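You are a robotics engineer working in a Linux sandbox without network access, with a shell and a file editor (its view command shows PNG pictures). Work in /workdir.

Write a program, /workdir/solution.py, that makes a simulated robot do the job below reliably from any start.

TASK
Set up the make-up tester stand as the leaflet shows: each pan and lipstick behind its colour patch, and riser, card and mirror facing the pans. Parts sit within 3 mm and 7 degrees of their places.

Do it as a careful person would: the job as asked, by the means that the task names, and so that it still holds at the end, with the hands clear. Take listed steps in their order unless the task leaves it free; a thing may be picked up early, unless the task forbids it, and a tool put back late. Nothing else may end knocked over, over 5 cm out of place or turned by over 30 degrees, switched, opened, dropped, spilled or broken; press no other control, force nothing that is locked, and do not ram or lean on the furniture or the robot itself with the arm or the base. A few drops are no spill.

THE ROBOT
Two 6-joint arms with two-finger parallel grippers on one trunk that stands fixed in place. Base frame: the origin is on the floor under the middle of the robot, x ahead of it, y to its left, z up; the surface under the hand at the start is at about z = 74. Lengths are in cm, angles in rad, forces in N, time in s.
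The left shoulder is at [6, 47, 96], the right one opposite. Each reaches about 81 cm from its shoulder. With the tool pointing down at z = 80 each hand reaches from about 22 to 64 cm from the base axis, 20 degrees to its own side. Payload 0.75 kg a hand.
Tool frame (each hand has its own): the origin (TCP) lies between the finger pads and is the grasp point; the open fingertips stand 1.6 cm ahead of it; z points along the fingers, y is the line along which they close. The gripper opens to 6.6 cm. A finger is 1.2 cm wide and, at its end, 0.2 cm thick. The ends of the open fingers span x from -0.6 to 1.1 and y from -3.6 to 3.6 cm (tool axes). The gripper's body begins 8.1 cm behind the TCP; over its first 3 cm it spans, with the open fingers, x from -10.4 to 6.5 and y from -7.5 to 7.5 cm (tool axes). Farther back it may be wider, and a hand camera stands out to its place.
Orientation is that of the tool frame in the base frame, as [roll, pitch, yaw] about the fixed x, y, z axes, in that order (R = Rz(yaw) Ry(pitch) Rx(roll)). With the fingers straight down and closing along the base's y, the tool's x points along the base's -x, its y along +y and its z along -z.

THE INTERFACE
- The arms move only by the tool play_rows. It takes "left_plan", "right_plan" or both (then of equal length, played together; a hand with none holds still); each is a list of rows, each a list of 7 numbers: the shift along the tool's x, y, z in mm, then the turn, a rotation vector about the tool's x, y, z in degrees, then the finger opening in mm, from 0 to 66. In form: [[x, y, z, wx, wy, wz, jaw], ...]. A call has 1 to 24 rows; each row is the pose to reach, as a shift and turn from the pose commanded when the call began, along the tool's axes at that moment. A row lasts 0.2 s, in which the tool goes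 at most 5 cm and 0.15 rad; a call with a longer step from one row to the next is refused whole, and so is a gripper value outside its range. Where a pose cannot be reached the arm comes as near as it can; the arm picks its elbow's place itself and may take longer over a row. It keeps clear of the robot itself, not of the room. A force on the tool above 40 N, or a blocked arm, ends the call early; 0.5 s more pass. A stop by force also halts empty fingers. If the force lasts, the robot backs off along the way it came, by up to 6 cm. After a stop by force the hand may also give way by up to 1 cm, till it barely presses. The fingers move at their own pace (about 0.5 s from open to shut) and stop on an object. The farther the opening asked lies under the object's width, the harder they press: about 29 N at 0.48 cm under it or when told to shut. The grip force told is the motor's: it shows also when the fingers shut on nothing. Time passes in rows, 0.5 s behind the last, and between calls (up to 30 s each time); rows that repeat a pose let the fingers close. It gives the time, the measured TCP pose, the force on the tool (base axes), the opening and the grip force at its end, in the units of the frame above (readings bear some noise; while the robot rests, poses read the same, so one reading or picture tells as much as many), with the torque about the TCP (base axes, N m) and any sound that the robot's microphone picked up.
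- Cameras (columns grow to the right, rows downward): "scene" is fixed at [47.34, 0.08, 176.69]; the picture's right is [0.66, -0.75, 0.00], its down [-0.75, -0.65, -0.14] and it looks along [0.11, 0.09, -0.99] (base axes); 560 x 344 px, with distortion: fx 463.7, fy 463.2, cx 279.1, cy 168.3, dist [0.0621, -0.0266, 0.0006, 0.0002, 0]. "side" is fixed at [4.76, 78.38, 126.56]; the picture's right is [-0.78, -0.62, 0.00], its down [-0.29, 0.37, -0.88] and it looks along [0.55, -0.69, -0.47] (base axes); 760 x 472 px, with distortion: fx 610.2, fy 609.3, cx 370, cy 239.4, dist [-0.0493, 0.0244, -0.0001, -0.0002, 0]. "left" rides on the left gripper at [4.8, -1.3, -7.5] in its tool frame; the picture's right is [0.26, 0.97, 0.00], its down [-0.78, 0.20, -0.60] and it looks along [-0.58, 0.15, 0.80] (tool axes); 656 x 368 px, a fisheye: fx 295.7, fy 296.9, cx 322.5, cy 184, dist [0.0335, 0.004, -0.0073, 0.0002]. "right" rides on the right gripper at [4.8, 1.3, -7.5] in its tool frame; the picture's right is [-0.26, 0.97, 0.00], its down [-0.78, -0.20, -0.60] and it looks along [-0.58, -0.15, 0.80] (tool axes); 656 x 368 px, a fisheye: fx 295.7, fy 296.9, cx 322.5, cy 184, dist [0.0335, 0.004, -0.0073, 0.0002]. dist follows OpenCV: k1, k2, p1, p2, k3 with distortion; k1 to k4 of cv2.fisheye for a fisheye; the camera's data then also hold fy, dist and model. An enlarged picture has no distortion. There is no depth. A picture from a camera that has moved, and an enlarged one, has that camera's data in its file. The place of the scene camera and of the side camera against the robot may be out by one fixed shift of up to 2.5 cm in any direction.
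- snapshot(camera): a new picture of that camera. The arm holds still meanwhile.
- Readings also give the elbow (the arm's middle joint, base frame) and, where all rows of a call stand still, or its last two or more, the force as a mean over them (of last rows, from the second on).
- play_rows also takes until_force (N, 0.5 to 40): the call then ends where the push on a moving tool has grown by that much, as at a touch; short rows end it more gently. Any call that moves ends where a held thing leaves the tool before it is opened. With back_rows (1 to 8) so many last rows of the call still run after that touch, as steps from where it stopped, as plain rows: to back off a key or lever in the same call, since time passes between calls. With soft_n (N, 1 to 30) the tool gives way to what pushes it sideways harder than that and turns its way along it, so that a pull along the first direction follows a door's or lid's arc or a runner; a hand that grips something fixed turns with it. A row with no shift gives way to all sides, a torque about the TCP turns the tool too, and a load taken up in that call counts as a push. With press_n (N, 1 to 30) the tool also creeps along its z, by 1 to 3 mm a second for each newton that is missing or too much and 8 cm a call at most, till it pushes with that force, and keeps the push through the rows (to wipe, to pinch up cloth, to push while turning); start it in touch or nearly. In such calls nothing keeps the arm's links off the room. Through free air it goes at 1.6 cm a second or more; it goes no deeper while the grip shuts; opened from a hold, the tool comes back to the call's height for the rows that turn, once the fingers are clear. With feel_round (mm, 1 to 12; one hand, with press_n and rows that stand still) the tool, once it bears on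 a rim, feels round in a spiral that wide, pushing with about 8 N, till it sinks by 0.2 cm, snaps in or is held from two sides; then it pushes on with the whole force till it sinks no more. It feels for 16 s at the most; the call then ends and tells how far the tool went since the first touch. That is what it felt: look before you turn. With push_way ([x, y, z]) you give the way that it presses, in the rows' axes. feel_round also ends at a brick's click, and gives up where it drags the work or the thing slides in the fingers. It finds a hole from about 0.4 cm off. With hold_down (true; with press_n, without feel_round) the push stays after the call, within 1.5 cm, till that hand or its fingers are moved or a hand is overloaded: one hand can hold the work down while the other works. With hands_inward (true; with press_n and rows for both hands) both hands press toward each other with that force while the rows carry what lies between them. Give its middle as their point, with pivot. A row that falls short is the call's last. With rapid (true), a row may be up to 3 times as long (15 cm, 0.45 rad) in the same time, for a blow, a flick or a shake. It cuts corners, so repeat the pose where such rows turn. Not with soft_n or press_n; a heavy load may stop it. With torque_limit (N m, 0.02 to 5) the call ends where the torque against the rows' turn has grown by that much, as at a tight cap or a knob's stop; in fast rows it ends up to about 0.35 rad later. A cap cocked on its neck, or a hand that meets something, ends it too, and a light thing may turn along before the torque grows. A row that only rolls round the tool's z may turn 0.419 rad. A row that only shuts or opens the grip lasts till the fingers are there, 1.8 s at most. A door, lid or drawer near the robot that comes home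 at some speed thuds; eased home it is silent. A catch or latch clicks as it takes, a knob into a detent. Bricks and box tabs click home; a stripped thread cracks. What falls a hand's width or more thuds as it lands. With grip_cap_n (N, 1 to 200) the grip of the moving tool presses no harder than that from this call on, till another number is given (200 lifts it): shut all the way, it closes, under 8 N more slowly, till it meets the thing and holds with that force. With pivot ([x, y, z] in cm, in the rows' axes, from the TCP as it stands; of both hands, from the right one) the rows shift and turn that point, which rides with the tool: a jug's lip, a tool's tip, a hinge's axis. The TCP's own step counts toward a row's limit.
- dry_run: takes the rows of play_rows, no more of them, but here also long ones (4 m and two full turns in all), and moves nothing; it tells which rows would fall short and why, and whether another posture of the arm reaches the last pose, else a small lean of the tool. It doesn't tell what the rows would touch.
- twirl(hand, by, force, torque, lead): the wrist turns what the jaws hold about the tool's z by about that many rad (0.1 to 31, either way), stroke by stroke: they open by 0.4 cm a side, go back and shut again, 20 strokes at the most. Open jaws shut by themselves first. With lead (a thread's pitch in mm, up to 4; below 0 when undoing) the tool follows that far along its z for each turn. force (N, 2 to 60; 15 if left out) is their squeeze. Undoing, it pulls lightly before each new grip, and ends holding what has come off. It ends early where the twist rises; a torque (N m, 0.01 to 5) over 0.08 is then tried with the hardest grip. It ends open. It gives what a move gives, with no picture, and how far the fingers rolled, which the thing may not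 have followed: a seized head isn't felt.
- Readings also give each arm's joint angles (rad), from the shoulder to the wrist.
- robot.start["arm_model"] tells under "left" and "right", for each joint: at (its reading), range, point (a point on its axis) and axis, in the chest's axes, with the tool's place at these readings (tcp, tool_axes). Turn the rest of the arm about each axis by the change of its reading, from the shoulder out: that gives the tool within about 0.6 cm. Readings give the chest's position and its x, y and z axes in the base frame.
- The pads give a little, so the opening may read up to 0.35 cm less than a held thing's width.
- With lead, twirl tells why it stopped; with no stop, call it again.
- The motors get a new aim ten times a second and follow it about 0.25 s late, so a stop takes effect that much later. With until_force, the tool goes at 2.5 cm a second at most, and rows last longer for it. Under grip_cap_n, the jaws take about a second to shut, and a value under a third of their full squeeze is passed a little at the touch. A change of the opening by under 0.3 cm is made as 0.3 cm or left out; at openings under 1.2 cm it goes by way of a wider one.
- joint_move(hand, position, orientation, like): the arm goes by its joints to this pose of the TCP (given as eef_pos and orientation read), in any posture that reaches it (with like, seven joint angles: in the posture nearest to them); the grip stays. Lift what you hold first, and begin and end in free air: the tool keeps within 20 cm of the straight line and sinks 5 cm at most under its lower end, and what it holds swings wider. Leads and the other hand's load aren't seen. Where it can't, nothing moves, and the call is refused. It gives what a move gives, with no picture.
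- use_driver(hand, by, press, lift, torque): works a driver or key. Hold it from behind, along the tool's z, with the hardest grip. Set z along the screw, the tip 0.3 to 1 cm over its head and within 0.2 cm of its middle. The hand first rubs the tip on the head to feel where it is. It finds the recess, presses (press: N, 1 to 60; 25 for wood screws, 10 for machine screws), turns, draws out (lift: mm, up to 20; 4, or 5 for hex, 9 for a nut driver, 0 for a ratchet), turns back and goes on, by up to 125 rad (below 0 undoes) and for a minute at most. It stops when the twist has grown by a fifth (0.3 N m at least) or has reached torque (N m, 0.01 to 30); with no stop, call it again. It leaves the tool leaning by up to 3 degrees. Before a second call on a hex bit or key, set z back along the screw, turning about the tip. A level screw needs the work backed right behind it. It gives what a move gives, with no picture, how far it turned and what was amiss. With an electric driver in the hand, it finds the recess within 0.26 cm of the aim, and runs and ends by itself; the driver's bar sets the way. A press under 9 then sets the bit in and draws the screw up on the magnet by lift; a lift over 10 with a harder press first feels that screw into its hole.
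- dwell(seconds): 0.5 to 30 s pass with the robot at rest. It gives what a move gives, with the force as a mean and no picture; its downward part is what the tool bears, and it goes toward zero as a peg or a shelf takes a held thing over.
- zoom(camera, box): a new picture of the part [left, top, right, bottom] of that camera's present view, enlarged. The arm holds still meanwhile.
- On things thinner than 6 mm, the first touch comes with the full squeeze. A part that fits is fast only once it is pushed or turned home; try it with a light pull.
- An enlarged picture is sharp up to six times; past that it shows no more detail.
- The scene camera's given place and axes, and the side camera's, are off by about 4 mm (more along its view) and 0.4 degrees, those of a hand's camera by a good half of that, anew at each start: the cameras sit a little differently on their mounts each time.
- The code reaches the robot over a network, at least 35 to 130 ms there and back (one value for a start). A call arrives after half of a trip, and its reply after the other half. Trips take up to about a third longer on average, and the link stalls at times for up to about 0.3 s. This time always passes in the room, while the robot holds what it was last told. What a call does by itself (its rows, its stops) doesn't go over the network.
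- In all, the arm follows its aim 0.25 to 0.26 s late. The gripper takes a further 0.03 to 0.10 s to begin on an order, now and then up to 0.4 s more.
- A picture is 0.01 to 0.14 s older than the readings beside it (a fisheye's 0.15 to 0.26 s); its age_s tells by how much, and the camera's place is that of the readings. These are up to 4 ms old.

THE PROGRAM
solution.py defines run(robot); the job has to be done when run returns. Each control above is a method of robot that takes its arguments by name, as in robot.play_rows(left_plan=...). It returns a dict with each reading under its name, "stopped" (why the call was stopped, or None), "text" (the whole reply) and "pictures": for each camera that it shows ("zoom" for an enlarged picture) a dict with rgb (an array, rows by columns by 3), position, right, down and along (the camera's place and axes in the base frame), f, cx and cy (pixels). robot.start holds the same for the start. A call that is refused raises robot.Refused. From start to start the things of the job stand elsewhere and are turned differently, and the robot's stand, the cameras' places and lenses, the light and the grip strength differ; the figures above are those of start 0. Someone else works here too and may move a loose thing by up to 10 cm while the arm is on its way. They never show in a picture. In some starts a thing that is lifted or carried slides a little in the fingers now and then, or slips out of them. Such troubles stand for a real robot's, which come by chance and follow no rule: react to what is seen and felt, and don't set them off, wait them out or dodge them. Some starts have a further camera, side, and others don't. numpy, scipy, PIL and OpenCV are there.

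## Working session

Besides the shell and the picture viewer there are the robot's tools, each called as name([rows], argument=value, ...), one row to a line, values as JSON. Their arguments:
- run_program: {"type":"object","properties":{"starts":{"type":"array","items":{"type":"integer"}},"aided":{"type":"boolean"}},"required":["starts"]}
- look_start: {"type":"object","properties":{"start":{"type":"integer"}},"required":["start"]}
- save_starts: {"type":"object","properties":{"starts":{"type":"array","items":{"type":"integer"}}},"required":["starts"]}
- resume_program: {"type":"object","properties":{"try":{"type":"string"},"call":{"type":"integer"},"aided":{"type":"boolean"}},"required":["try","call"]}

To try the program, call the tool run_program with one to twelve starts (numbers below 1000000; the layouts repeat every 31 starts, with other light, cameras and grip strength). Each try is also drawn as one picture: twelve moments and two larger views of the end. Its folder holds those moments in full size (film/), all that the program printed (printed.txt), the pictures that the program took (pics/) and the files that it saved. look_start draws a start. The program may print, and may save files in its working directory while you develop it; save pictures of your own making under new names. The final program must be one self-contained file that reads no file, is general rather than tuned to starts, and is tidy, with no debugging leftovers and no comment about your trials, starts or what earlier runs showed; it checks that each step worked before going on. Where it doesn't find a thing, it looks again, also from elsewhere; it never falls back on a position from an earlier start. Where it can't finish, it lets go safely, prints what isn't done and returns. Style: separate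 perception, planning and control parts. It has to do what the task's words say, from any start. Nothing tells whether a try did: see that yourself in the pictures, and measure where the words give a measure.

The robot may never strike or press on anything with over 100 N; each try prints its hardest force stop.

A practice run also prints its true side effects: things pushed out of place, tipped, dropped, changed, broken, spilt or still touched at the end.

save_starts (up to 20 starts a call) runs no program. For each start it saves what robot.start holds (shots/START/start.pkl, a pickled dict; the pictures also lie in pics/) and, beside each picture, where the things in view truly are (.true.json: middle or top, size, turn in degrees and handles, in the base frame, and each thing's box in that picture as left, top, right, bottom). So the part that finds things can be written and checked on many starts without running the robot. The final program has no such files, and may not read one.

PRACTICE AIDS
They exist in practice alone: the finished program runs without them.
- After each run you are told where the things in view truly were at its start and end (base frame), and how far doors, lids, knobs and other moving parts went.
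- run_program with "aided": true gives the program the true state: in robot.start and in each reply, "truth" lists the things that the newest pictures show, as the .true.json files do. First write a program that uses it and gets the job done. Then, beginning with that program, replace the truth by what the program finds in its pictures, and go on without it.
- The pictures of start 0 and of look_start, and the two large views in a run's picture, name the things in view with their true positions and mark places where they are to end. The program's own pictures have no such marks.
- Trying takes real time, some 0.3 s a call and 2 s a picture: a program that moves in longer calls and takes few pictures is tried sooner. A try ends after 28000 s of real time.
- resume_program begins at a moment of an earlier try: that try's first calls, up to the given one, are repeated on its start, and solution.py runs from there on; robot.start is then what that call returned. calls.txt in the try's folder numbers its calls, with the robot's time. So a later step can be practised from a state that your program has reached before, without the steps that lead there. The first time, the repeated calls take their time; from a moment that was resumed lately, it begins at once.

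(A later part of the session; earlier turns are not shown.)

View /workdir/runs/003_start0/z_leaf.png

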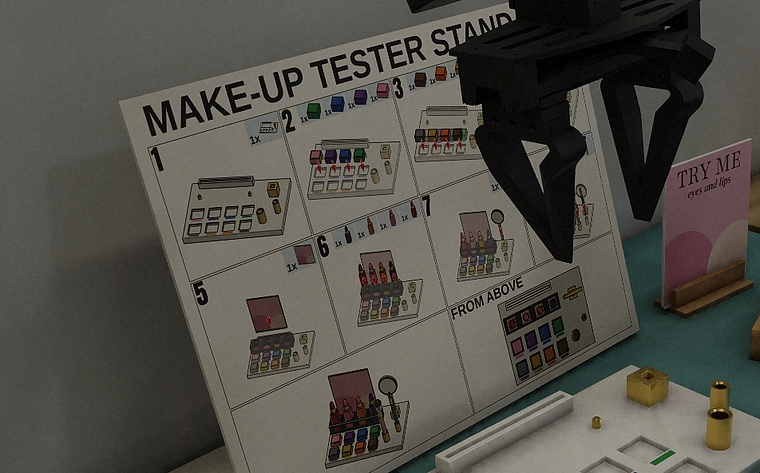

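View /workdir/runs/003_start0/z_base.png

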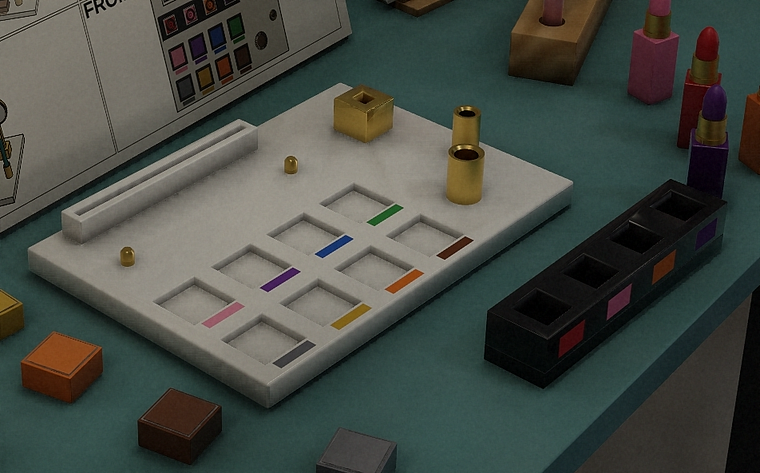

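View /workdir/runs/003_start0/z_holder.png

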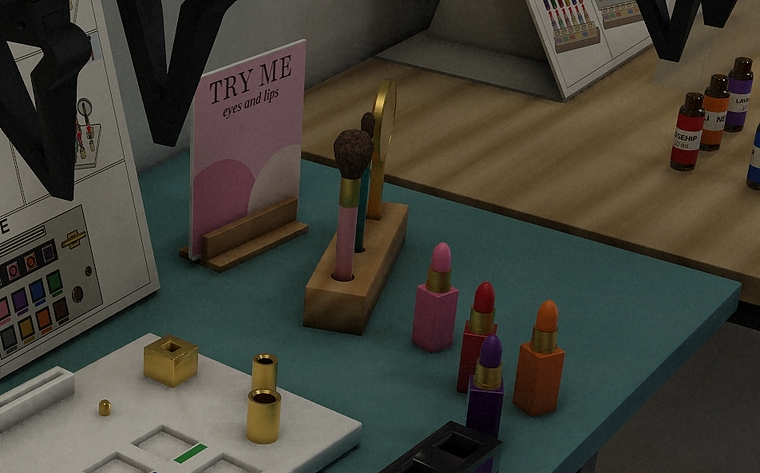

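View /workdir/runs/003_start0/film.png

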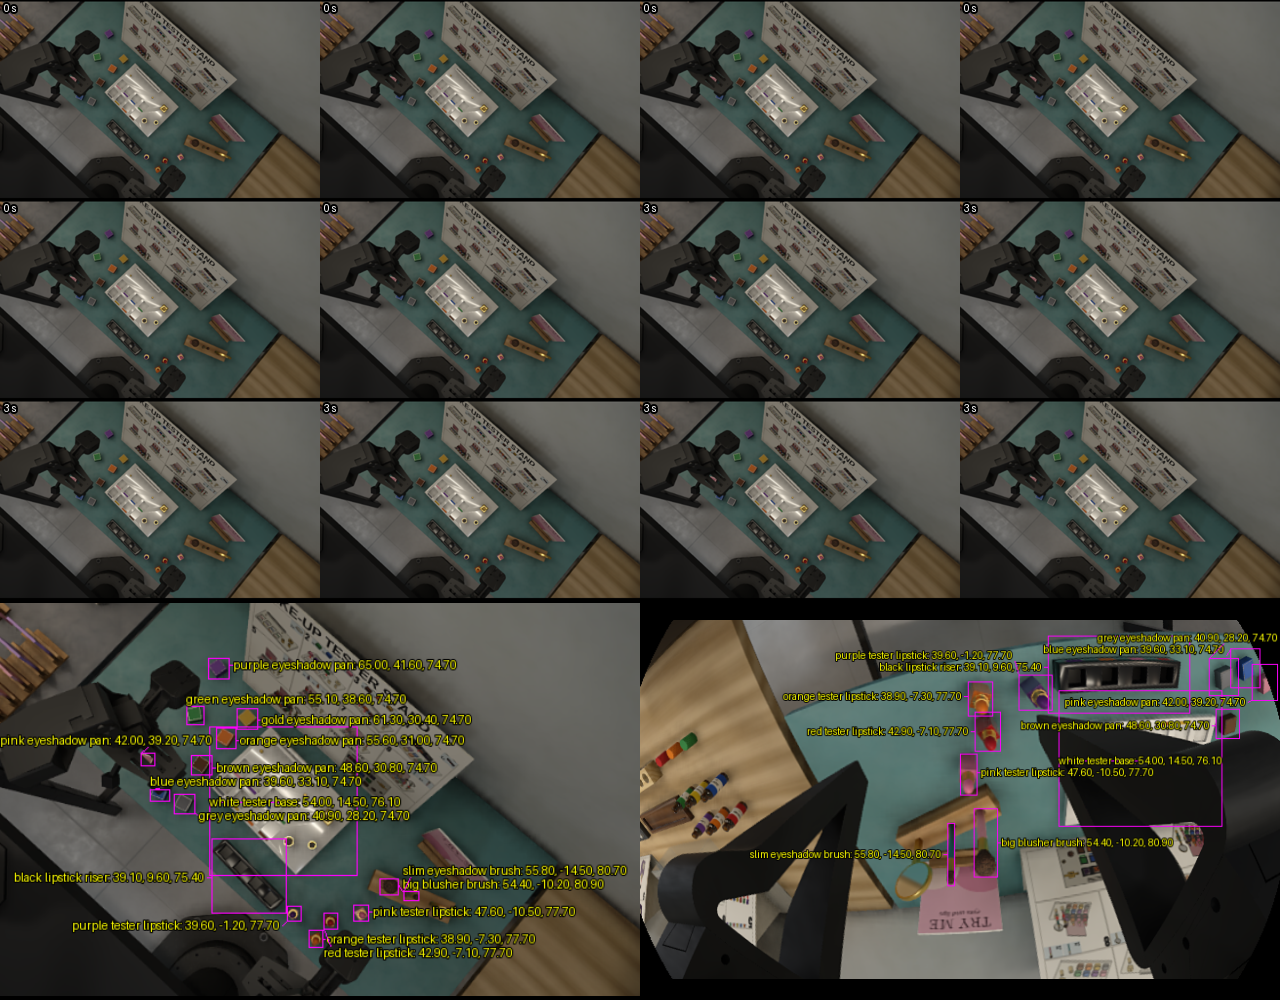

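View /workdir/runs/003_start0/z_leaf1.png

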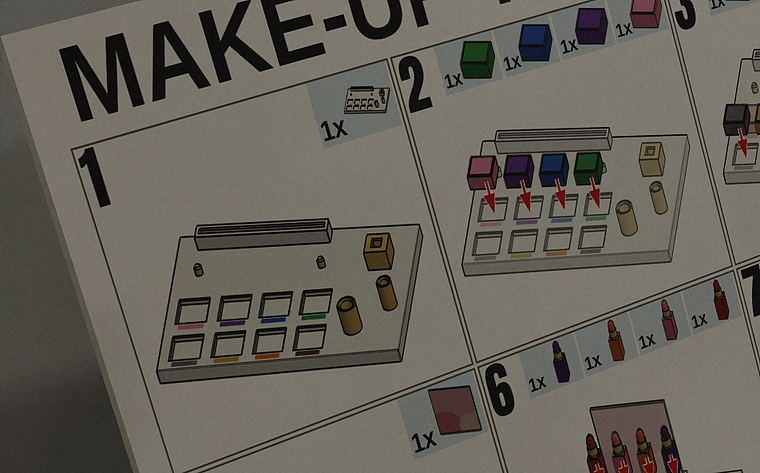

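View /workdir/runs/003_start0/z_leaf4.png

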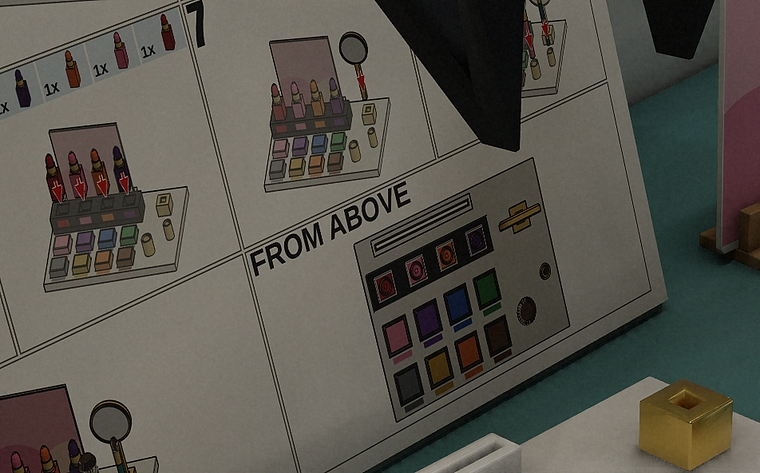

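```bash
cd /workdir; mkdir -p tmp; python3 - <<'EOF'
import pickle, json
from PIL import Image, ImageDraw
import numpy as np
for k,rng in enumerate([range(0,12),range(12,24),range(24,36)]):
    W=Image.new('RGB',(560*3,344*4))
    for j,i in enumerate(rng):
        s=pickle.load(open(f'shots/{i}/start.pkl','rb'))
        im=Image.fromarray(s['pictures']['scene']['rgb'])
        ImageDraw.Draw(im).text((4,4),str(i),fill='yellow')
        W.paste(im,(560*(j%3),344*(j//3)))
    W.save(f'tmp/scenes{k}.png')
names=set()
for i in range(40):
    T={}
    for c in ['scene','side','left','right']:
        for t in json.load(open(f'shots/{i}/pics/000_{c}.true.json'))['things']:
            T[t['name']]=t
    names|=set(T)
    def f(n):
        t=T.get(n)
        return None if t is None else (t['centre'][:2],t['yaw'])
    print(i,len(T),f('white tester base'),f('black lipstick riser'),f('big blusher brush'),f('slim eyeshadow brush'), T['white tester base']['size'],T['white tester base']['foot_top_z'])
print(sorted(names))
EOF
```

```text
0 16 ([54.0, 14.5], -94.0) ([39.1, 9.6], -94.0) ([54.4, -10.2], -72.0) ([55.8, -14.5], -72.0) [24.0, 16.4, 4.2] [74.0, 78.2]
1 16 ([56.1, 13.4], -90.0) ([41.3, 12.0], -110.0) ([55.5, -8.7], -82.0) ([56.1, -13.2], -82.0) [24.0, 16.4, 4.2] [74.0, 78.2]
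2 16 ([48.7, 12.1], -88.0) ([34.7, 14.2], -88.0) ([49.9, -9.1], -93.0) ([49.6, -13.5], -93.0) [24.0, 16.4, 4.2] [74.0, 78.2]
3 16 ([53.6, 15.1], -90.0) ([39.8, 11.7], 104.0) ([54.1, -8.3], -83.0) ([54.7, -12.7], -83.0) [24.0, 16.4, 4.2] [74.0, 78.2]
4 16 ([54.6, 13.4], -97.0) ([39.0, 9.4], -91.0) ([55.7, -8.0], -84.0) ([56.2, -12.4], -84.0) [24.0, 16.4, 4.2] [74.0, 78.2]
5 16 ([50.4, 16.6], -97.0) ([35.9, 23.4], -79.0) ([52.2, -1.7], -83.0) ([52.8, -6.1], -83.0) [24.0, 16.4, 4.2] [74.0, 78.2]
6 16 ([55.6, 12.8], -91.0) ([39.3, 18.9], -93.0) ([58.4, -8.9], -93.0) ([58.1, -13.4], -93.0) [24.0, 16.4, 4.2] [74.0, 78.2]
7 16 ([50.8, 12.0], -88.0) ([37.8, 5.7], -96.0) ([52.0, -7.9], -84.0) ([52.5, -12.4], -84.0) [24.0, 16.4, 4.2] [74.0, 78.2]
8 16 ([55.6, 11.2], -95.0) ([40.8, 13.4], -73.0) ([58.6, -8.4], -98.0) ([58.0, -12.9], -98.0) [24.0, 16.4, 4.2] [74.0, 78.2]
9 16 ([56.8, 13.0], -91.0) ([41.1, 16.2], -72.0) ([56.4, -9.8], -89.0) ([56.5, -14.3], -89.0) [24.0, 16.4, 4.2] [74.0, 78.2]
10 16 ([53.6, 12.9], -93.0) ([39.1, 15.4], -88.0) ([53.6, -5.8], -91.0) ([53.4, -10.3], -91.0) [24.0, 16.4, 4.2] [74.0, 78.2]
11 16 ([49.8, 12.5], -99.0) ([34.6, 14.5], -83.0) ([53.7, -9.5], -107.0) ([52.3, -13.8], -107.0) [24.0, 16.4, 4.2] [74.0, 78.2]
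12 16 ([50.1, 14.3], -95.0) ([34.0, 17.5], -86.0) ([52.2, -10.2], -106.0) ([50.9, -14.6], -106.0) [24.0, 16.4, 4.2] [74.0, 78.2]
13 16 ([51.6, 15.3], -91.0) ([38.4, 17.5], -80.0) ([49.5, -8.8], -92.0) ([49.3, -13.3], -92.0) [24.0, 16.4, 4.2] [74.0, 78.2]
14 16 ([48.9, 19.1], -92.0) ([35.4, 19.0], -95.0) ([50.9, -0.9], -76.0) ([52.0, -5.3], -76.0) [24.0, 16.4, 4.2] [74.0, 78.2]
15 16 ([55.7, 13.5], -83.0) ([38.7, 15.3], -91.0) ([53.7, -5.2], -73.0) ([55.0, -9.5], -73.0) [24.0, 16.4, 4.2] [74.0, 78.2]
16 16 ([56.2, 11.5], -88.0) ([41.4, 8.6], 107.0) ([57.0, -10.2], -86.0) ([57.3, -14.7], -86.0) [24.0, 16.4, 4.2] [74.0, 78.2]
17 16 ([55.9, 14.1], -91.0) ([41.2, 13.7], -96.0) ([54.7, -8.8], -91.0) ([54.7, -13.3], -91.0) [24.0, 16.4, 4.2] [74.0, 78.2]
18 16 ([51.2, 11.9], -86.0) ([37.7, 20.6], -84.0) ([49.4, -5.3], -77.0) ([50.4, -9.6], -77.0) [24.0, 16.4, 4.2] [74.0, 78.2]
19 16 ([56.2, 15.4], -91.0) ([40.6, 19.4], -86.0) ([58.9, -5.1], -96.0) ([58.4, -9.6], -96.0) [24.0, 16.4, 4.2] [74.0, 78.2]
20 16 ([55.7, 20.4], -90.0) ([41.2, 25.1], -110.0) ([58.7, 3.3], -98.0) ([58.1, -1.2], -98.0) [24.0, 16.4, 4.2] [74.0, 78.2]
21 16 ([53.8, 12.5], -95.0) ([39.5, 13.1], -92.0) ([58.9, -6.1], -98.0) ([58.3, -10.6], -98.0) [24.0, 16.4, 4.2] [74.0, 78.2]
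22 16 ([57.0, 13.8], -90.0) ([41.4, 10.3], -79.0) ([58.6, -9.0], -103.0) ([57.6, -13.4], -103.0) [24.0, 16.4, 4.2] [74.0, 78.2]
23 16 ([55.8, 13.8], -94.0) ([42.4, 10.4], -88.0) ([56.8, -3.1], -84.0) ([57.2, -7.6], -84.0) [24.0, 16.4, 4.2] [74.0, 78.2]
24 16 ([53.6, 15.8], -91.0) ([40.1, 8.1], -87.0) ([56.5, -4.6], -102.0) ([55.5, -9.0], -102.0) [24.0, 16.4, 4.2] [74.0, 78.2]
25 16 ([49.5, 12.2], 92.0) ([36.9, 9.1], -90.0) ([51.5, -9.4], -91.0) ([51.4, -13.9], -91.0) [24.0, 16.4, 4.2] [74.0, 78.2]
26 16 ([50.2, 20.5], -92.0) ([35.6, 13.8], -81.0) ([52.0, -4.1], -93.0) ([51.7, -8.6], -93.0) [24.0, 16.4, 4.2] [74.0, 78.2]
27 16 ([49.3, 19.5], -88.0) ([37.1, 24.6], -91.0) ([52.2, -2.7], -101.0) ([51.3, -7.1], -101.0) [24.0, 16.4, 4.2] [74.0, 78.2]
28 16 ([55.3, 12.1], -94.0) ([41.3, 14.8], -82.0) ([55.8, -10.5], -77.0) ([56.8, -14.9], -77.0) [24.0, 16.4, 4.2] [74.0, 78.2]
29 16 ([56.2, 14.2], -91.0) ([40.4, 16.9], -80.0) ([54.8, -4.0], -75.0) ([55.9, -8.3], -75.0) [24.0, 16.4, 4.2] [74.0, 78.2]
30 16 ([54.3, 11.0], -89.0) ([39.9, 9.0], 92.0) ([56.6, -6.6], -96.0) ([56.2, -11.1], -96.0) [24.0, 16.4, 4.2] [74.0, 78.2]
31 16 ([54.0, 14.5], -94.0) ([39.1, 9.6], -94.0) ([54.4, -10.2], -72.0) ([55.8, -14.5], -72.0) [24.0, 16.4, 4.2] [74.0, 78.2]
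32 16 ([56.1, 13.4], -90.0) ([41.3, 12.0], -110.0) ([55.5, -8.7], -82.0) ([56.1, -13.2], -82.0) [24.0, 16.4, 4.2] [74.0, 78.2]
33 16 ([48.7, 12.1], -88.0) ([34.7, 14.2], -88.0) ([49.9, -9.1], -93.0) ([49.6, -13.5], -93.0) [24.0, 16.4, 4.2] [74.0, 78.2]
34 16 ([53.6, 15.1], -90.0) ([39.8, 11.7], 104.0) ([54.1, -8.3], -83.0) ([54.7, -12.7], -83.0) [24.0, 16.4, 4.2] [74.0, 78.2]
35 16 ([54.6, 13.4], -97.0) ([39.0, 9.4], -91.0) ([55.7, -8.0], -84.0) ([56.2, -12.4], -84.0) [24.0, 16.4, 4.2] [74.0, 78.2]
36 16 ([50.4, 16.5], -97.0) ([35.9, 23.3], -79.0) ([52.2, -1.7], -83.0) ([52.8, -6.2], -83.0) [24.0, 16.4, 4.2] [74.0, 78.2]
37 16 ([55.6, 12.8], -91.0) ([39.3, 18.9], -93.0) ([58.4, -8.9], -93.0) ([58.1, -13.4], -93.0) [24.0, 16.4, 4.2] [74.0, 78.2]
38 16 ([50.8, 12.0], -88.0) ([37.8, 5.7], -96.0) ([52.0, -7.9], -84.0) ([52.5, -12.4], -84.0) [24.0, 16.4, 4.2] [74.0, 78.2]
39 16 ([55.6, 11.2], -95.0) ([40.8, 13.4], -73.0) ([58.6, -8.4], -98.0) ([58.0, -12.9], -98.0) [24.0, 16.4, 4.2] [74.0, 78.2]
['big blusher brush', 'black lipstick riser', 'blue eyeshadow pan', 'brown eyeshadow pan', 'gold eyeshadow pan', 'green eyeshadow pan', 'grey eyeshadow pan', 'orange eyeshadow pan', 'orange tester lipstick', 'pink eyeshadow pan', 'pink tester lipstick', 'purple eyeshadow pan', 'purple tester lipstick', 'red tester lipstick', 'slim eyeshadow brush', 'white tester base']
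```

View /workdir/tmp/scenes0.png

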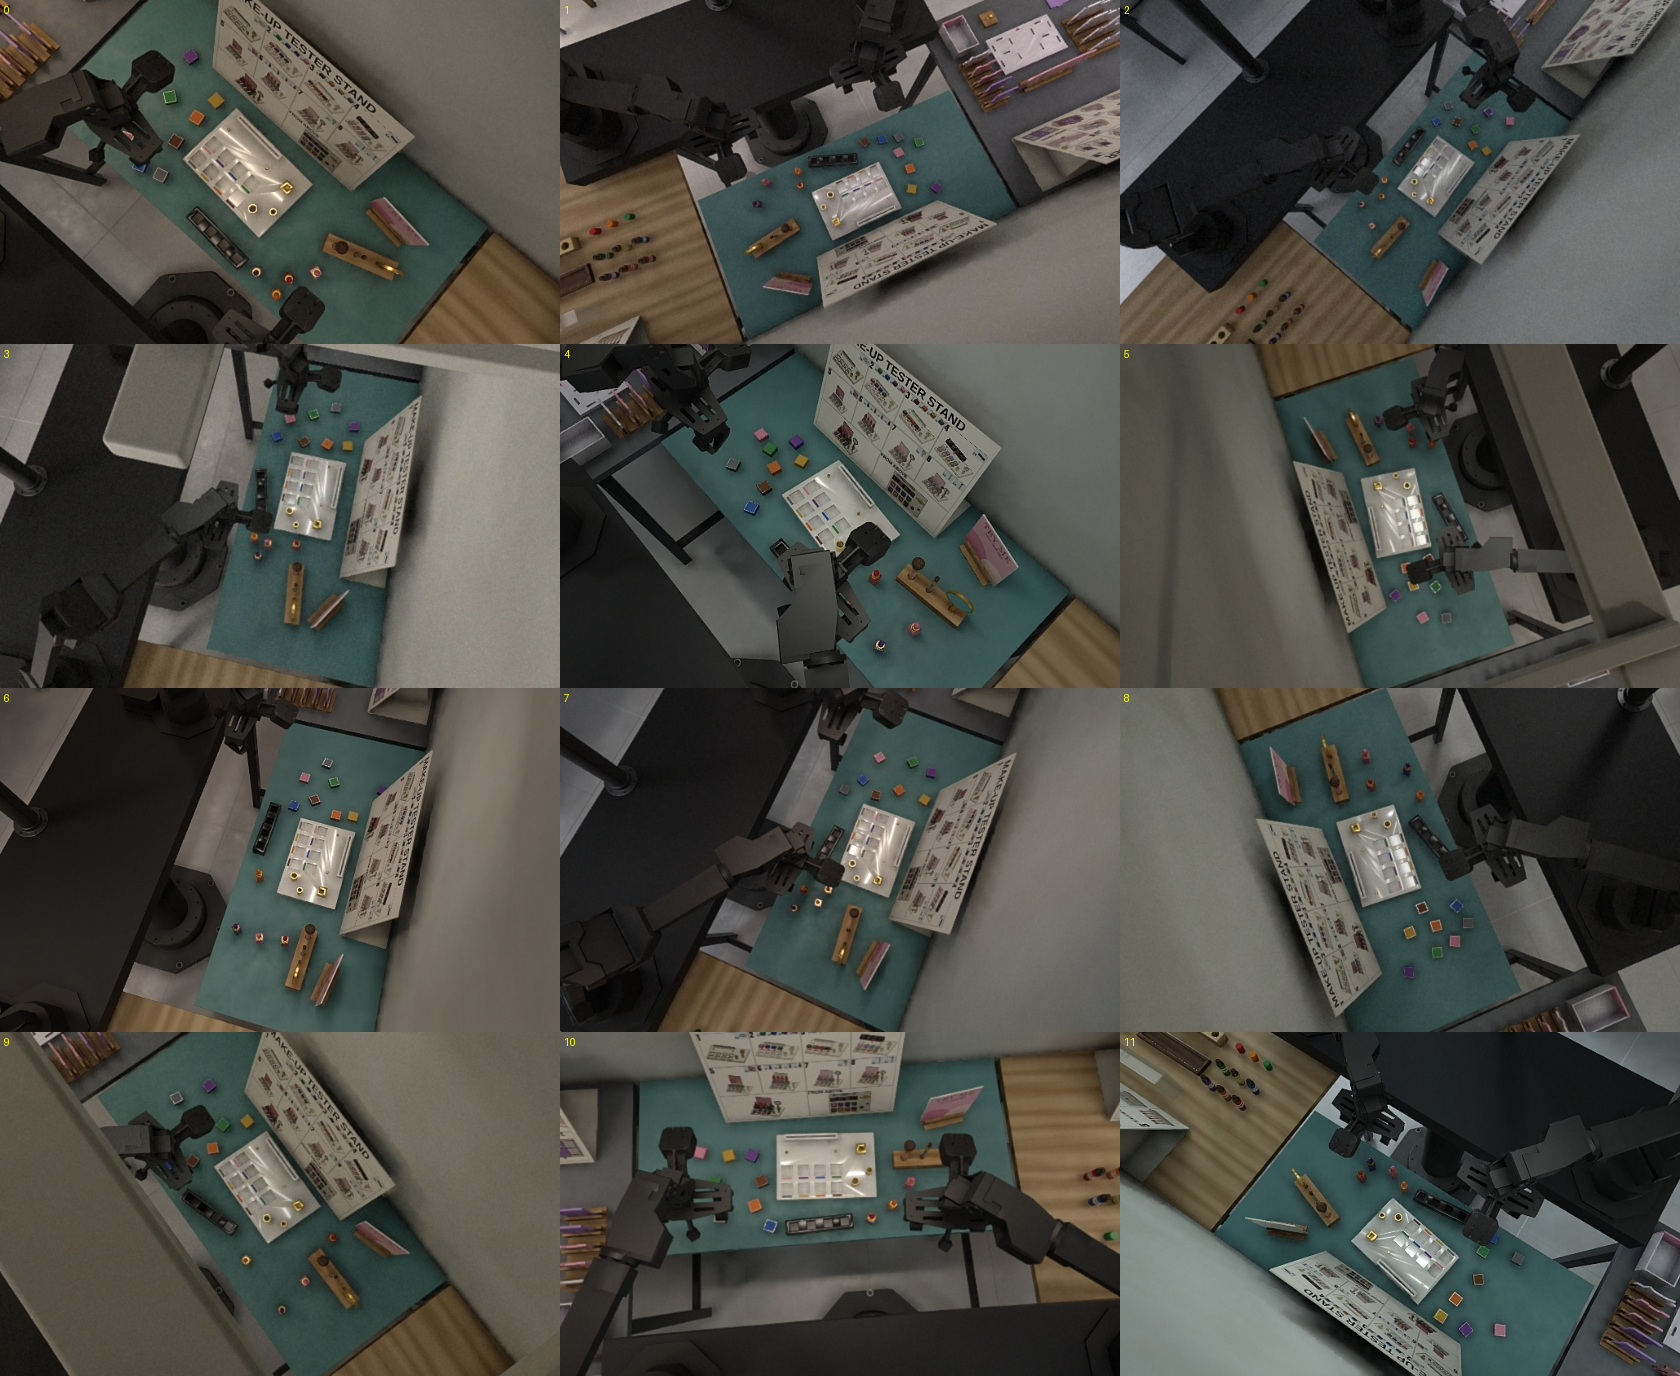

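View /workdir/tmp/scenes1.png

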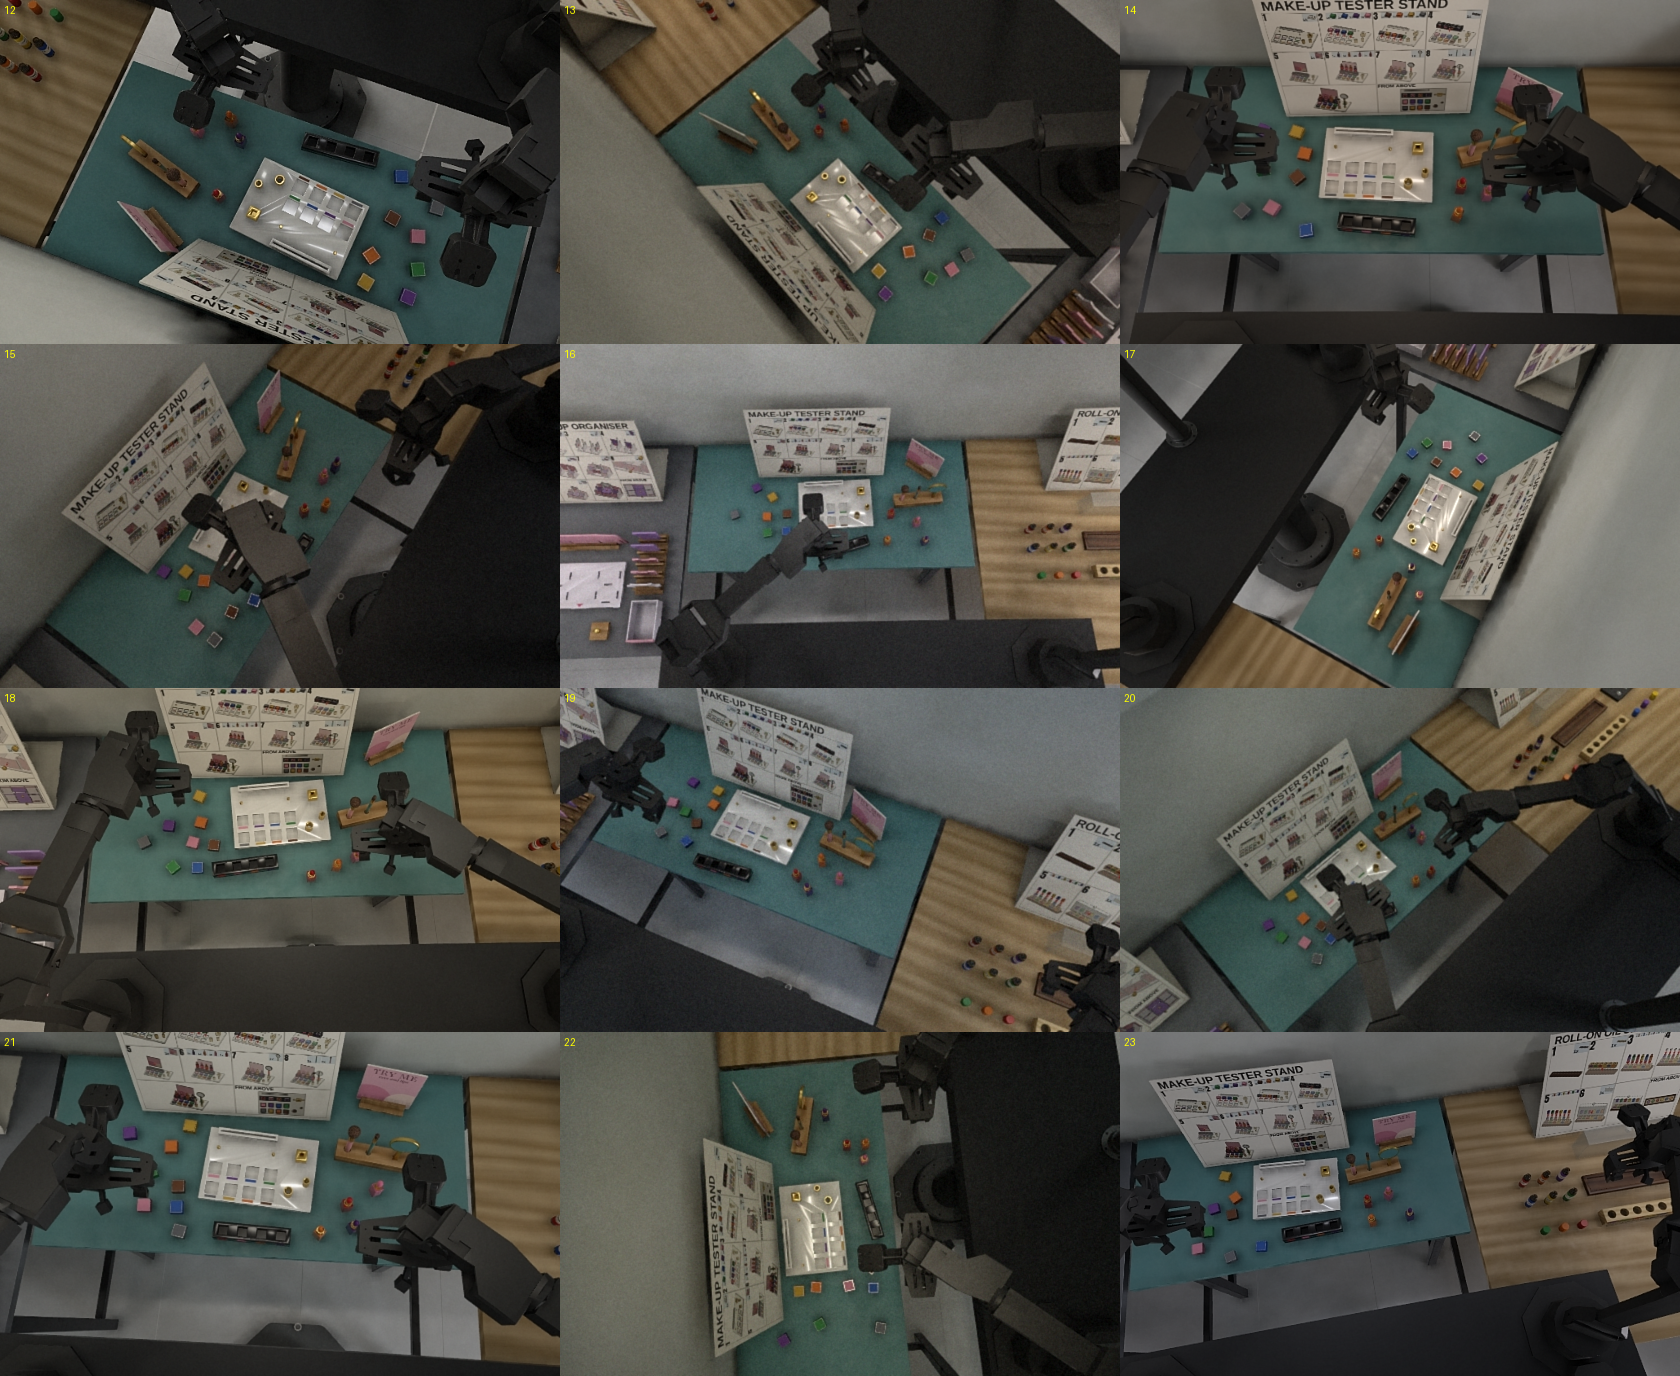

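View /workdir/tmp/scenes2.png

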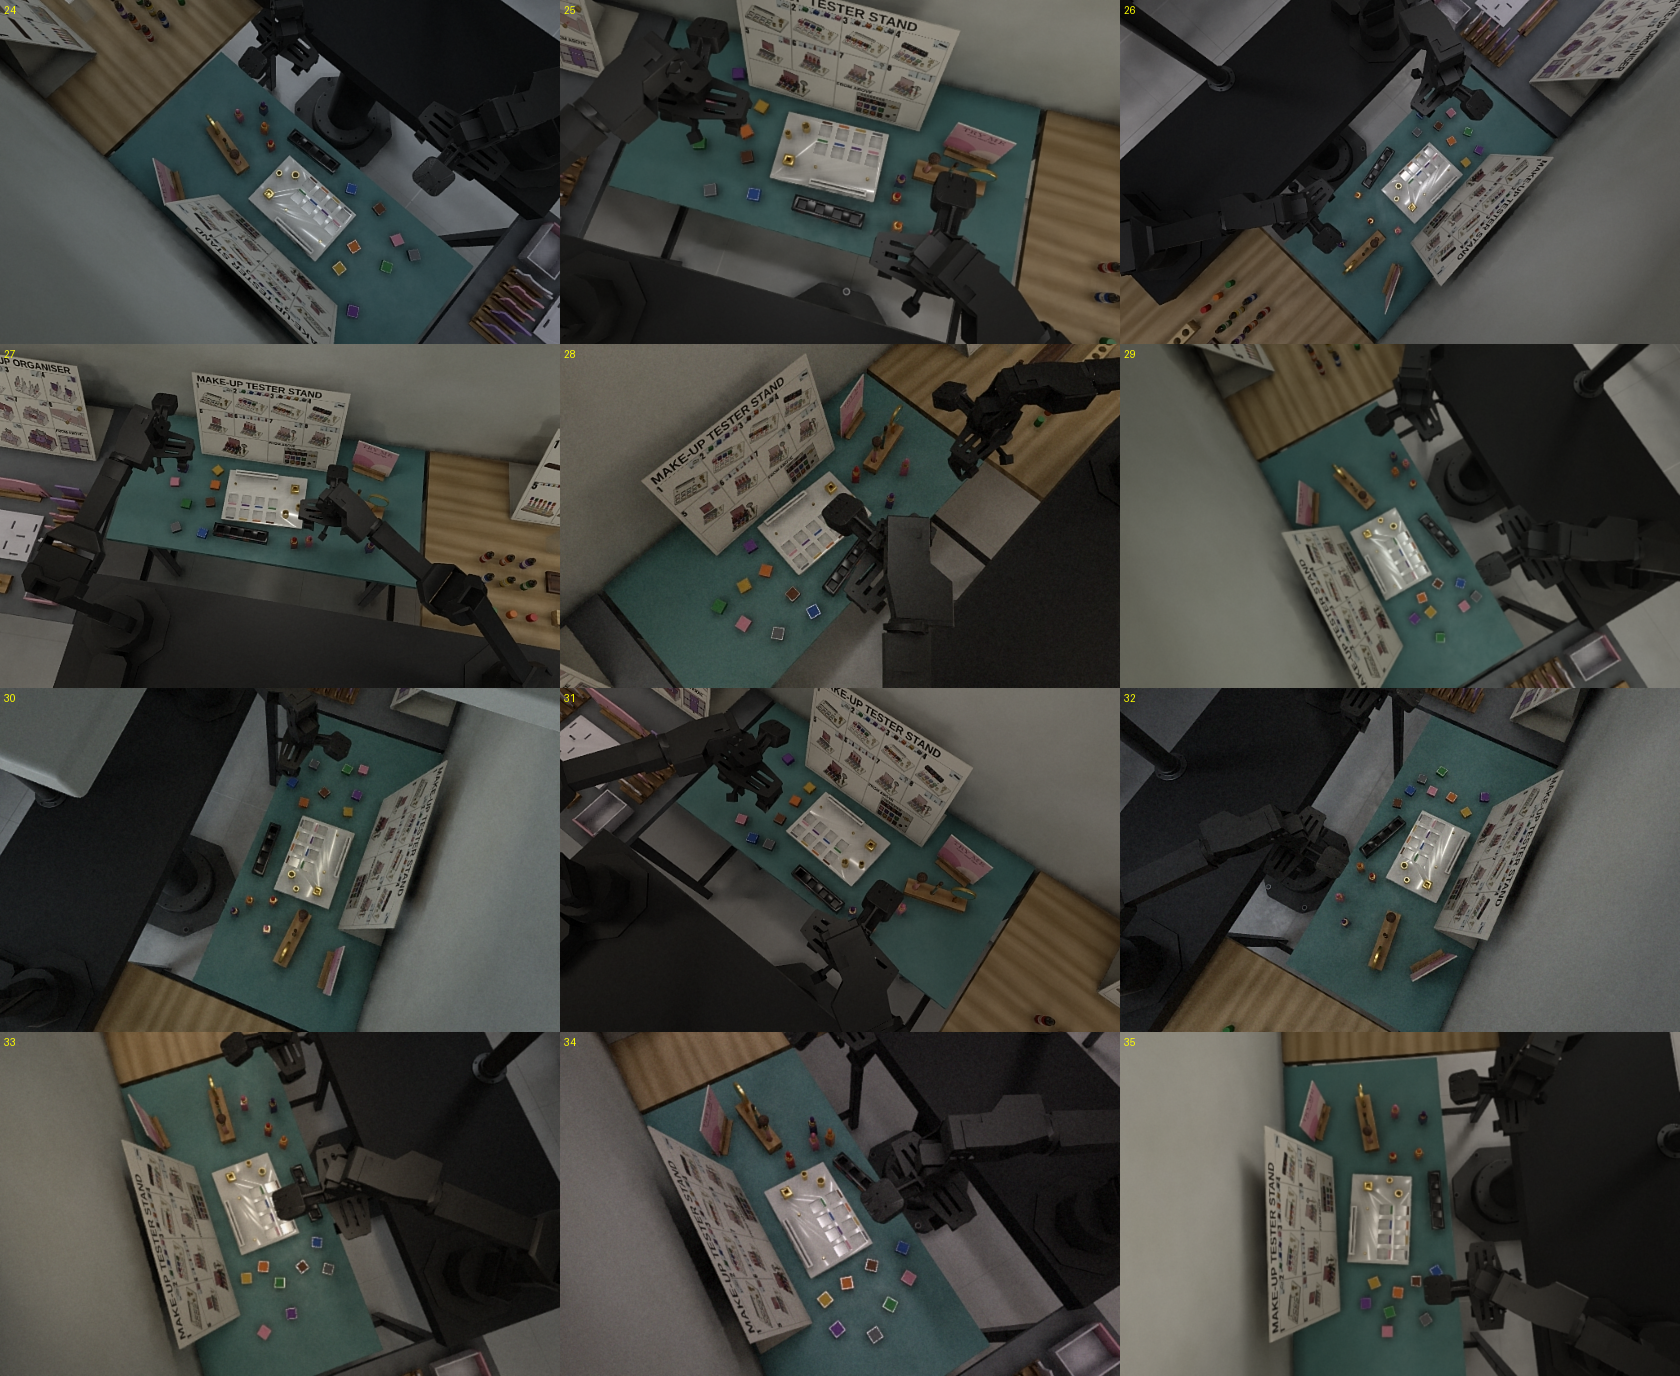

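```bash
cd /workdir; cat > solution.py <<'EOF'
import numpy as np, time, os, pickle
from scipy.spatial.transform import Rotation as Rot
def pose(r, h):
    return np.array(r[h+'_eef_pos']), Rot.from_euler('xyz', r[h+'_orientation']).as_matrix()
def down(yaw=0, pitch=0):
    return (Rot.from_euler('z', yaw, degrees=True) * Rot.from_euler('y', pitch, degrees=True)).as_matrix() @ np.diag([-1., 1, -1])
def run(robot):
    print(os.getcwd(), os.path.exists('/workdir/shots'), [m for m in dir(robot) if not m.startswith('__')])
    st = {'r': robot.start}
    log = []
    def move(h, p, R, jaw=66, show=False):
        p0, R0 = pose(st['r'], h)
        d = R0.T @ (np.array(p) - p0) * 10
        w = Rot.from_matrix(R0.T @ R).as_rotvec(degrees=True)
        n = int(max(np.linalg.norm(d) / 30, np.linalg.norm(w) / 6, 1)) + 1
        rows = [[*(d * k / n), *(w * k / n), jaw] for k in range(1, n + 1)]
        t = time.time()
        r = robot.play_rows(**{h + '_plan': [[float(x) for x in q] for q in rows]})
        st['r'] = r
        p1, R1 = pose(r, h)
        print(h, 'n', n, 'err', np.round(p1 - p, 2), np.round(Rot.from_matrix(R1 @ R.T).as_rotvec(degrees=True), 2), 't', r['t'], 'real', round(time.time() - t, 2), list(r['pictures']), r[h+'_force'])
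        if show: print(r['text'], r.keys())
    def snap(h):
        t = time.time()
        r = robot.snapshot(camera=h)
        print('snap', round(time.time() - t, 2), r['t'], r.keys() if not log else '')
        log.append({k: v for k, v in r.items()})
    move('left', [44, 18, 92], down(), show=True)
    move('left', [44, 18, 92], down())
    snap('left')
    for p, yaw, pit in [([50, 18, 88], 0, 0), ([50, 18, 82], 0, 0), ([50, 10, 86], 0, 0), ([55, 14, 84], -4, 0), ([50, 22, 86], -50, 0), ([36, 12, 84], 0, -25), ([44, 31, 82], 0, 0), ([50, 31, 90], 0, 15)]:
        move('left', p, down(yaw, pit))
        move('left', p, down(yaw, pit))
        snap('left')
    move('left', [35, 40, 98], down())
    for p, yaw, pit in [([42, -10, 94], 0, -20), ([40, -14, 90], 0, -40), ([38, -8, 88], 0, -15), ([45, -5, 94], 30, 0)]:
        move('right', p, down(yaw, pit))
        move('right', p, down(yaw, pit))
        snap('right')
    pickle.dump(log, open('log.pkl', 'wb'))
EOF
```

```text
(no output)
```

run_program(starts=[0])

```text
start 0: the program crashed; ended at 3 s after 3 calls; force stops 0; side effects: none; picture: runs/004_start0/film.png
truly, at the start (base frame, cm): white tester base middle [54.0, 14.5, 76.1], turned -94.0 degrees; black lipstick riser middle [39.1, 9.6, 75.4], turned -94.0 degrees; blue eyeshadow pan middle [39.6, 33.1, 74.7], turned -70.0 degrees; grey eyeshadow pan middle [40.9, 28.2, 74.7], turned -74.0 degrees; brown eyeshadow pan middle [48.6, 30.8, 74.7], turned -81.0 degrees; pink eyeshadow pan middle [42.0, 39.2, 74.7], turned -69.0 degrees; orange eyeshadow pan middle [55.6, 31.0, 74.7], turned 11.0 degrees; green eyeshadow pan middle [55.1, 38.6, 74.7], turned 54.0 degrees; gold eyeshadow pan middle [61.3, 30.4, 74.7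], turned 174.0 degrees; purple eyeshadow pan middle [65.0, 41.6, 74.7], turned -102.0 degrees; orange tester lipstick middle [38.9, -7.3, 77.7], turned -117.0 degrees; purple tester lipstick middle [39.6, -1.2, 77.7], turned -62.0 degrees; red tester lipstick middle [42.9, -7.1, 77.7], turned -68.0 degrees; pink tester lipstick middle [47.6, -10.5, 77.7], turned -108.0 degrees; big blusher brush middle [54.4, -10.2, 80.9], turned -72.0 degrees; slim eyeshadow brush middle [55.8, -14.5, 80.7], turned -72.0 degrees
truly, at the end (base frame, cm): white tester base middle [54.0, 14.5, 76.1], turned -94.0 degrees; black lipstick riser middle [39.1, 9.6, 75.4], turned -94.0 degrees; blue eyeshadow pan middle [39.6, 33.1, 74.7], turned -70.0 degrees; grey eyeshadow pan middle [40.9, 28.2, 74.7], turned -74.0 degrees; brown eyeshadow pan middle [48.6, 30.8, 74.7], turned -81.0 degrees; pink eyeshadow pan middle [42.0, 39.2, 74.7], turned -69.0 degrees; orange eyeshadow pan middle [55.6, 31.0, 74.7], turned 11.0 degrees; green eyeshadow pan middle [55.1, 38.6, 74.7], turned 54.0 degrees; gold eyeshadow pan middle [61.3, 30.4, 74.7], turned 174.0 degrees; purple eyeshadow pan middle [65.0, 41.6, 74.7], turned -102.0 degrees; orange tester lipstick middle [38.9, -7.3, 77.7], turned -117.0 degrees; purple tester lipstick middle [39.6, -1.2, 77.7], turned -62.0 degrees; red tester lipstick middle [42.9, -7.1, 77.7], turned -68.0 degrees; pink tester lipstick middle [47.6, -10.5, 77.7], turned -108.0 degrees; big blusher brush middle [54.4, -10.2, 80.9], turned -72.0 degrees; slim eyeshadow brush middle [55.8, -14.5, 80.7], turned -72.0 degrees
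/workdir/runs/004_start0 True ['Refused', '_answer', '_n', 'start']
left n 5 err [-0.08  0.29  0.46] [0.49 0.11 0.02] t 1.6 real 0.8 [] [-9.1, 8.1, 0.0]
t: 1.6
left_eef_pos: [43.92, 18.29, 92.46]
left_orientation: [3.133, -0.002, 3.142]
left_force: [-9.1, 8.1, 0.0]
left_wrist_torque: [0.24, 0.22, -0.04]
left_gripper_width: 6.6
left_finger_force: 0.1
left_joint angles: [0.651, 0.463, 0.0, 1.37, -0.005, 1.318, 0.651]
left_elbow: [20.88, 35.71, 120.21]
right_eef_pos: [34.21, -8.97, 99.52]
right_orientation: [-3.133, -0.009, 3.142]
right_force: [1.9, 3.4, 2.8]
right_wrist_torque: [-0.27, 0.08, -0.04]
right_gripper_width: 6.6
right_finger_force: 0.1
right_joint angles: [0.932, 0.419, 0.0, 1.203, 0.003, 1.532, 0.93]
right_elbow: [16.51, -32.9, 120.98]
left joints allow a turn about the tool's z of: [3.665, -2.269]
chest position: [-0.0, -0.01, 96.0]
chest axes: [[1.0, 0.0, 0.0], [0.0, 1.0, 0.0], [0.0, 0.0, 1.0]] dict_keys(['stopped', 'text', 't', 'left_eef_pos', 'left_orientation', 'left_force', 'left_wrist_torque', 'left_gripper_width', 'left_finger_force', 'left_joint angles', 'left_elbow', 'right_eef_pos', 'right_orientation', 'right_force', 'right_wrist_torque', 'right_gripper_width', 'right_finger_force', 'right_joint angles', 'right_elbow', "left joints allow a turn about the tool's z of", 'chest position', 'chest axes', 'pictures'])
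left n 2 err [ 0.19 -0.19  0.2 ] [-0.38 -0.57 -0.03] t 2.6 real 0.39 [] [-2.0, 1.5, 2.9]
Traceback (most recent call last):
  File "solution.py", line 30, in run
    snap('left')
    ~~~~^^^^^^^^
  File "solution.py", line 26, in snap
    print('snap', round(time.time() - t, 2), r['t'], r.keys() if not log else '')
                                             ~^^^^^
KeyError: 't'
```

```bash
cd /workdir; d=$(ls -d runs/* | tail -1); cat $d/printed.txt; ls $d/pics | wc -l
```

```text
/workdir/runs/004_start0 True ['Refused', '_answer', '_n', 'start']
left n 5 err [-0.08  0.29  0.46] [0.49 0.11 0.02] t 1.6 real 0.8 [] [-9.1, 8.1, 0.0]
t: 1.6
left_eef_pos: [43.92, 18.29, 92.46]
left_orientation: [3.133, -0.002, 3.142]
left_force: [-9.1, 8.1, 0.0]
left_wrist_torque: [0.24, 0.22, -0.04]
left_gripper_width: 6.6
left_finger_force: 0.1
left_joint angles: [0.651, 0.463, 0.0, 1.37, -0.005, 1.318, 0.651]
left_elbow: [20.88, 35.71, 120.21]
right_eef_pos: [34.21, -8.97, 99.52]
right_orientation: [-3.133, -0.009, 3.142]
right_force: [1.9, 3.4, 2.8]
right_wrist_torque: [-0.27, 0.08, -0.04]
right_gripper_width: 6.6
right_finger_force: 0.1
right_joint angles: [0.932, 0.419, 0.0, 1.203, 0.003, 1.532, 0.93]
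right_elbow: [16.51, -32.9, 120.98]
left joints allow a turn about the tool's z of: [3.665, -2.269]
chest position: [-0.0, -0.01, 96.0]
chest axes: [[1.0, 0.0, 0.0], [0.0, 1.0, 0.0], [0.0, 0.0, 1.0]] dict_keys(['stopped', 'text', 't', 'left_eef_pos', 'left_orientation', 'left_force', 'left_wrist_torque', 'left_gripper_width', 'left_finger_force', 'left_joint angles', 'left_elbow', 'right_eef_pos', 'right_orientation', 'right_force', 'right_wrist_torque', 'right_gripper_width', 'right_finger_force', 'right_joint angles', 'right_elbow', "left joints allow a turn about the tool's z of", 'chest position', 'chest axes', 'pictures'])
left n 2 err [ 0.19 -0.19  0.2 ] [-0.38 -0.57 -0.03] t 2.6 real 0.39 [] [-2.0, 1.5, 2.9]
Traceback (most recent call last):
  File "solution.py", line 30, in run
    snap('left')
    ~~~~^^^^^^^^
  File "solution.py", line 26, in snap
    print('snap', round(time.time() - t, 2), r['t'], r.keys() if not log else '')
                                             ~^^^^^
KeyError: 't'
10
```

```bash
cd /workdir; python3 - <<'EOF'
s=open('solution.py').read()
s=s.replace("r['t'], r.keys() if not log else '')","(r.keys(), r['text']) if not log else '')").replace("log.append({k: v for k, v in r.items()})","log.append((h, dict(r['pictures'][h]), {k: v for k, v in st['r'].items() if k!='pictures'}))")
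open('solution.py','w').write(s)
EOF
```

```text
(no output)
```

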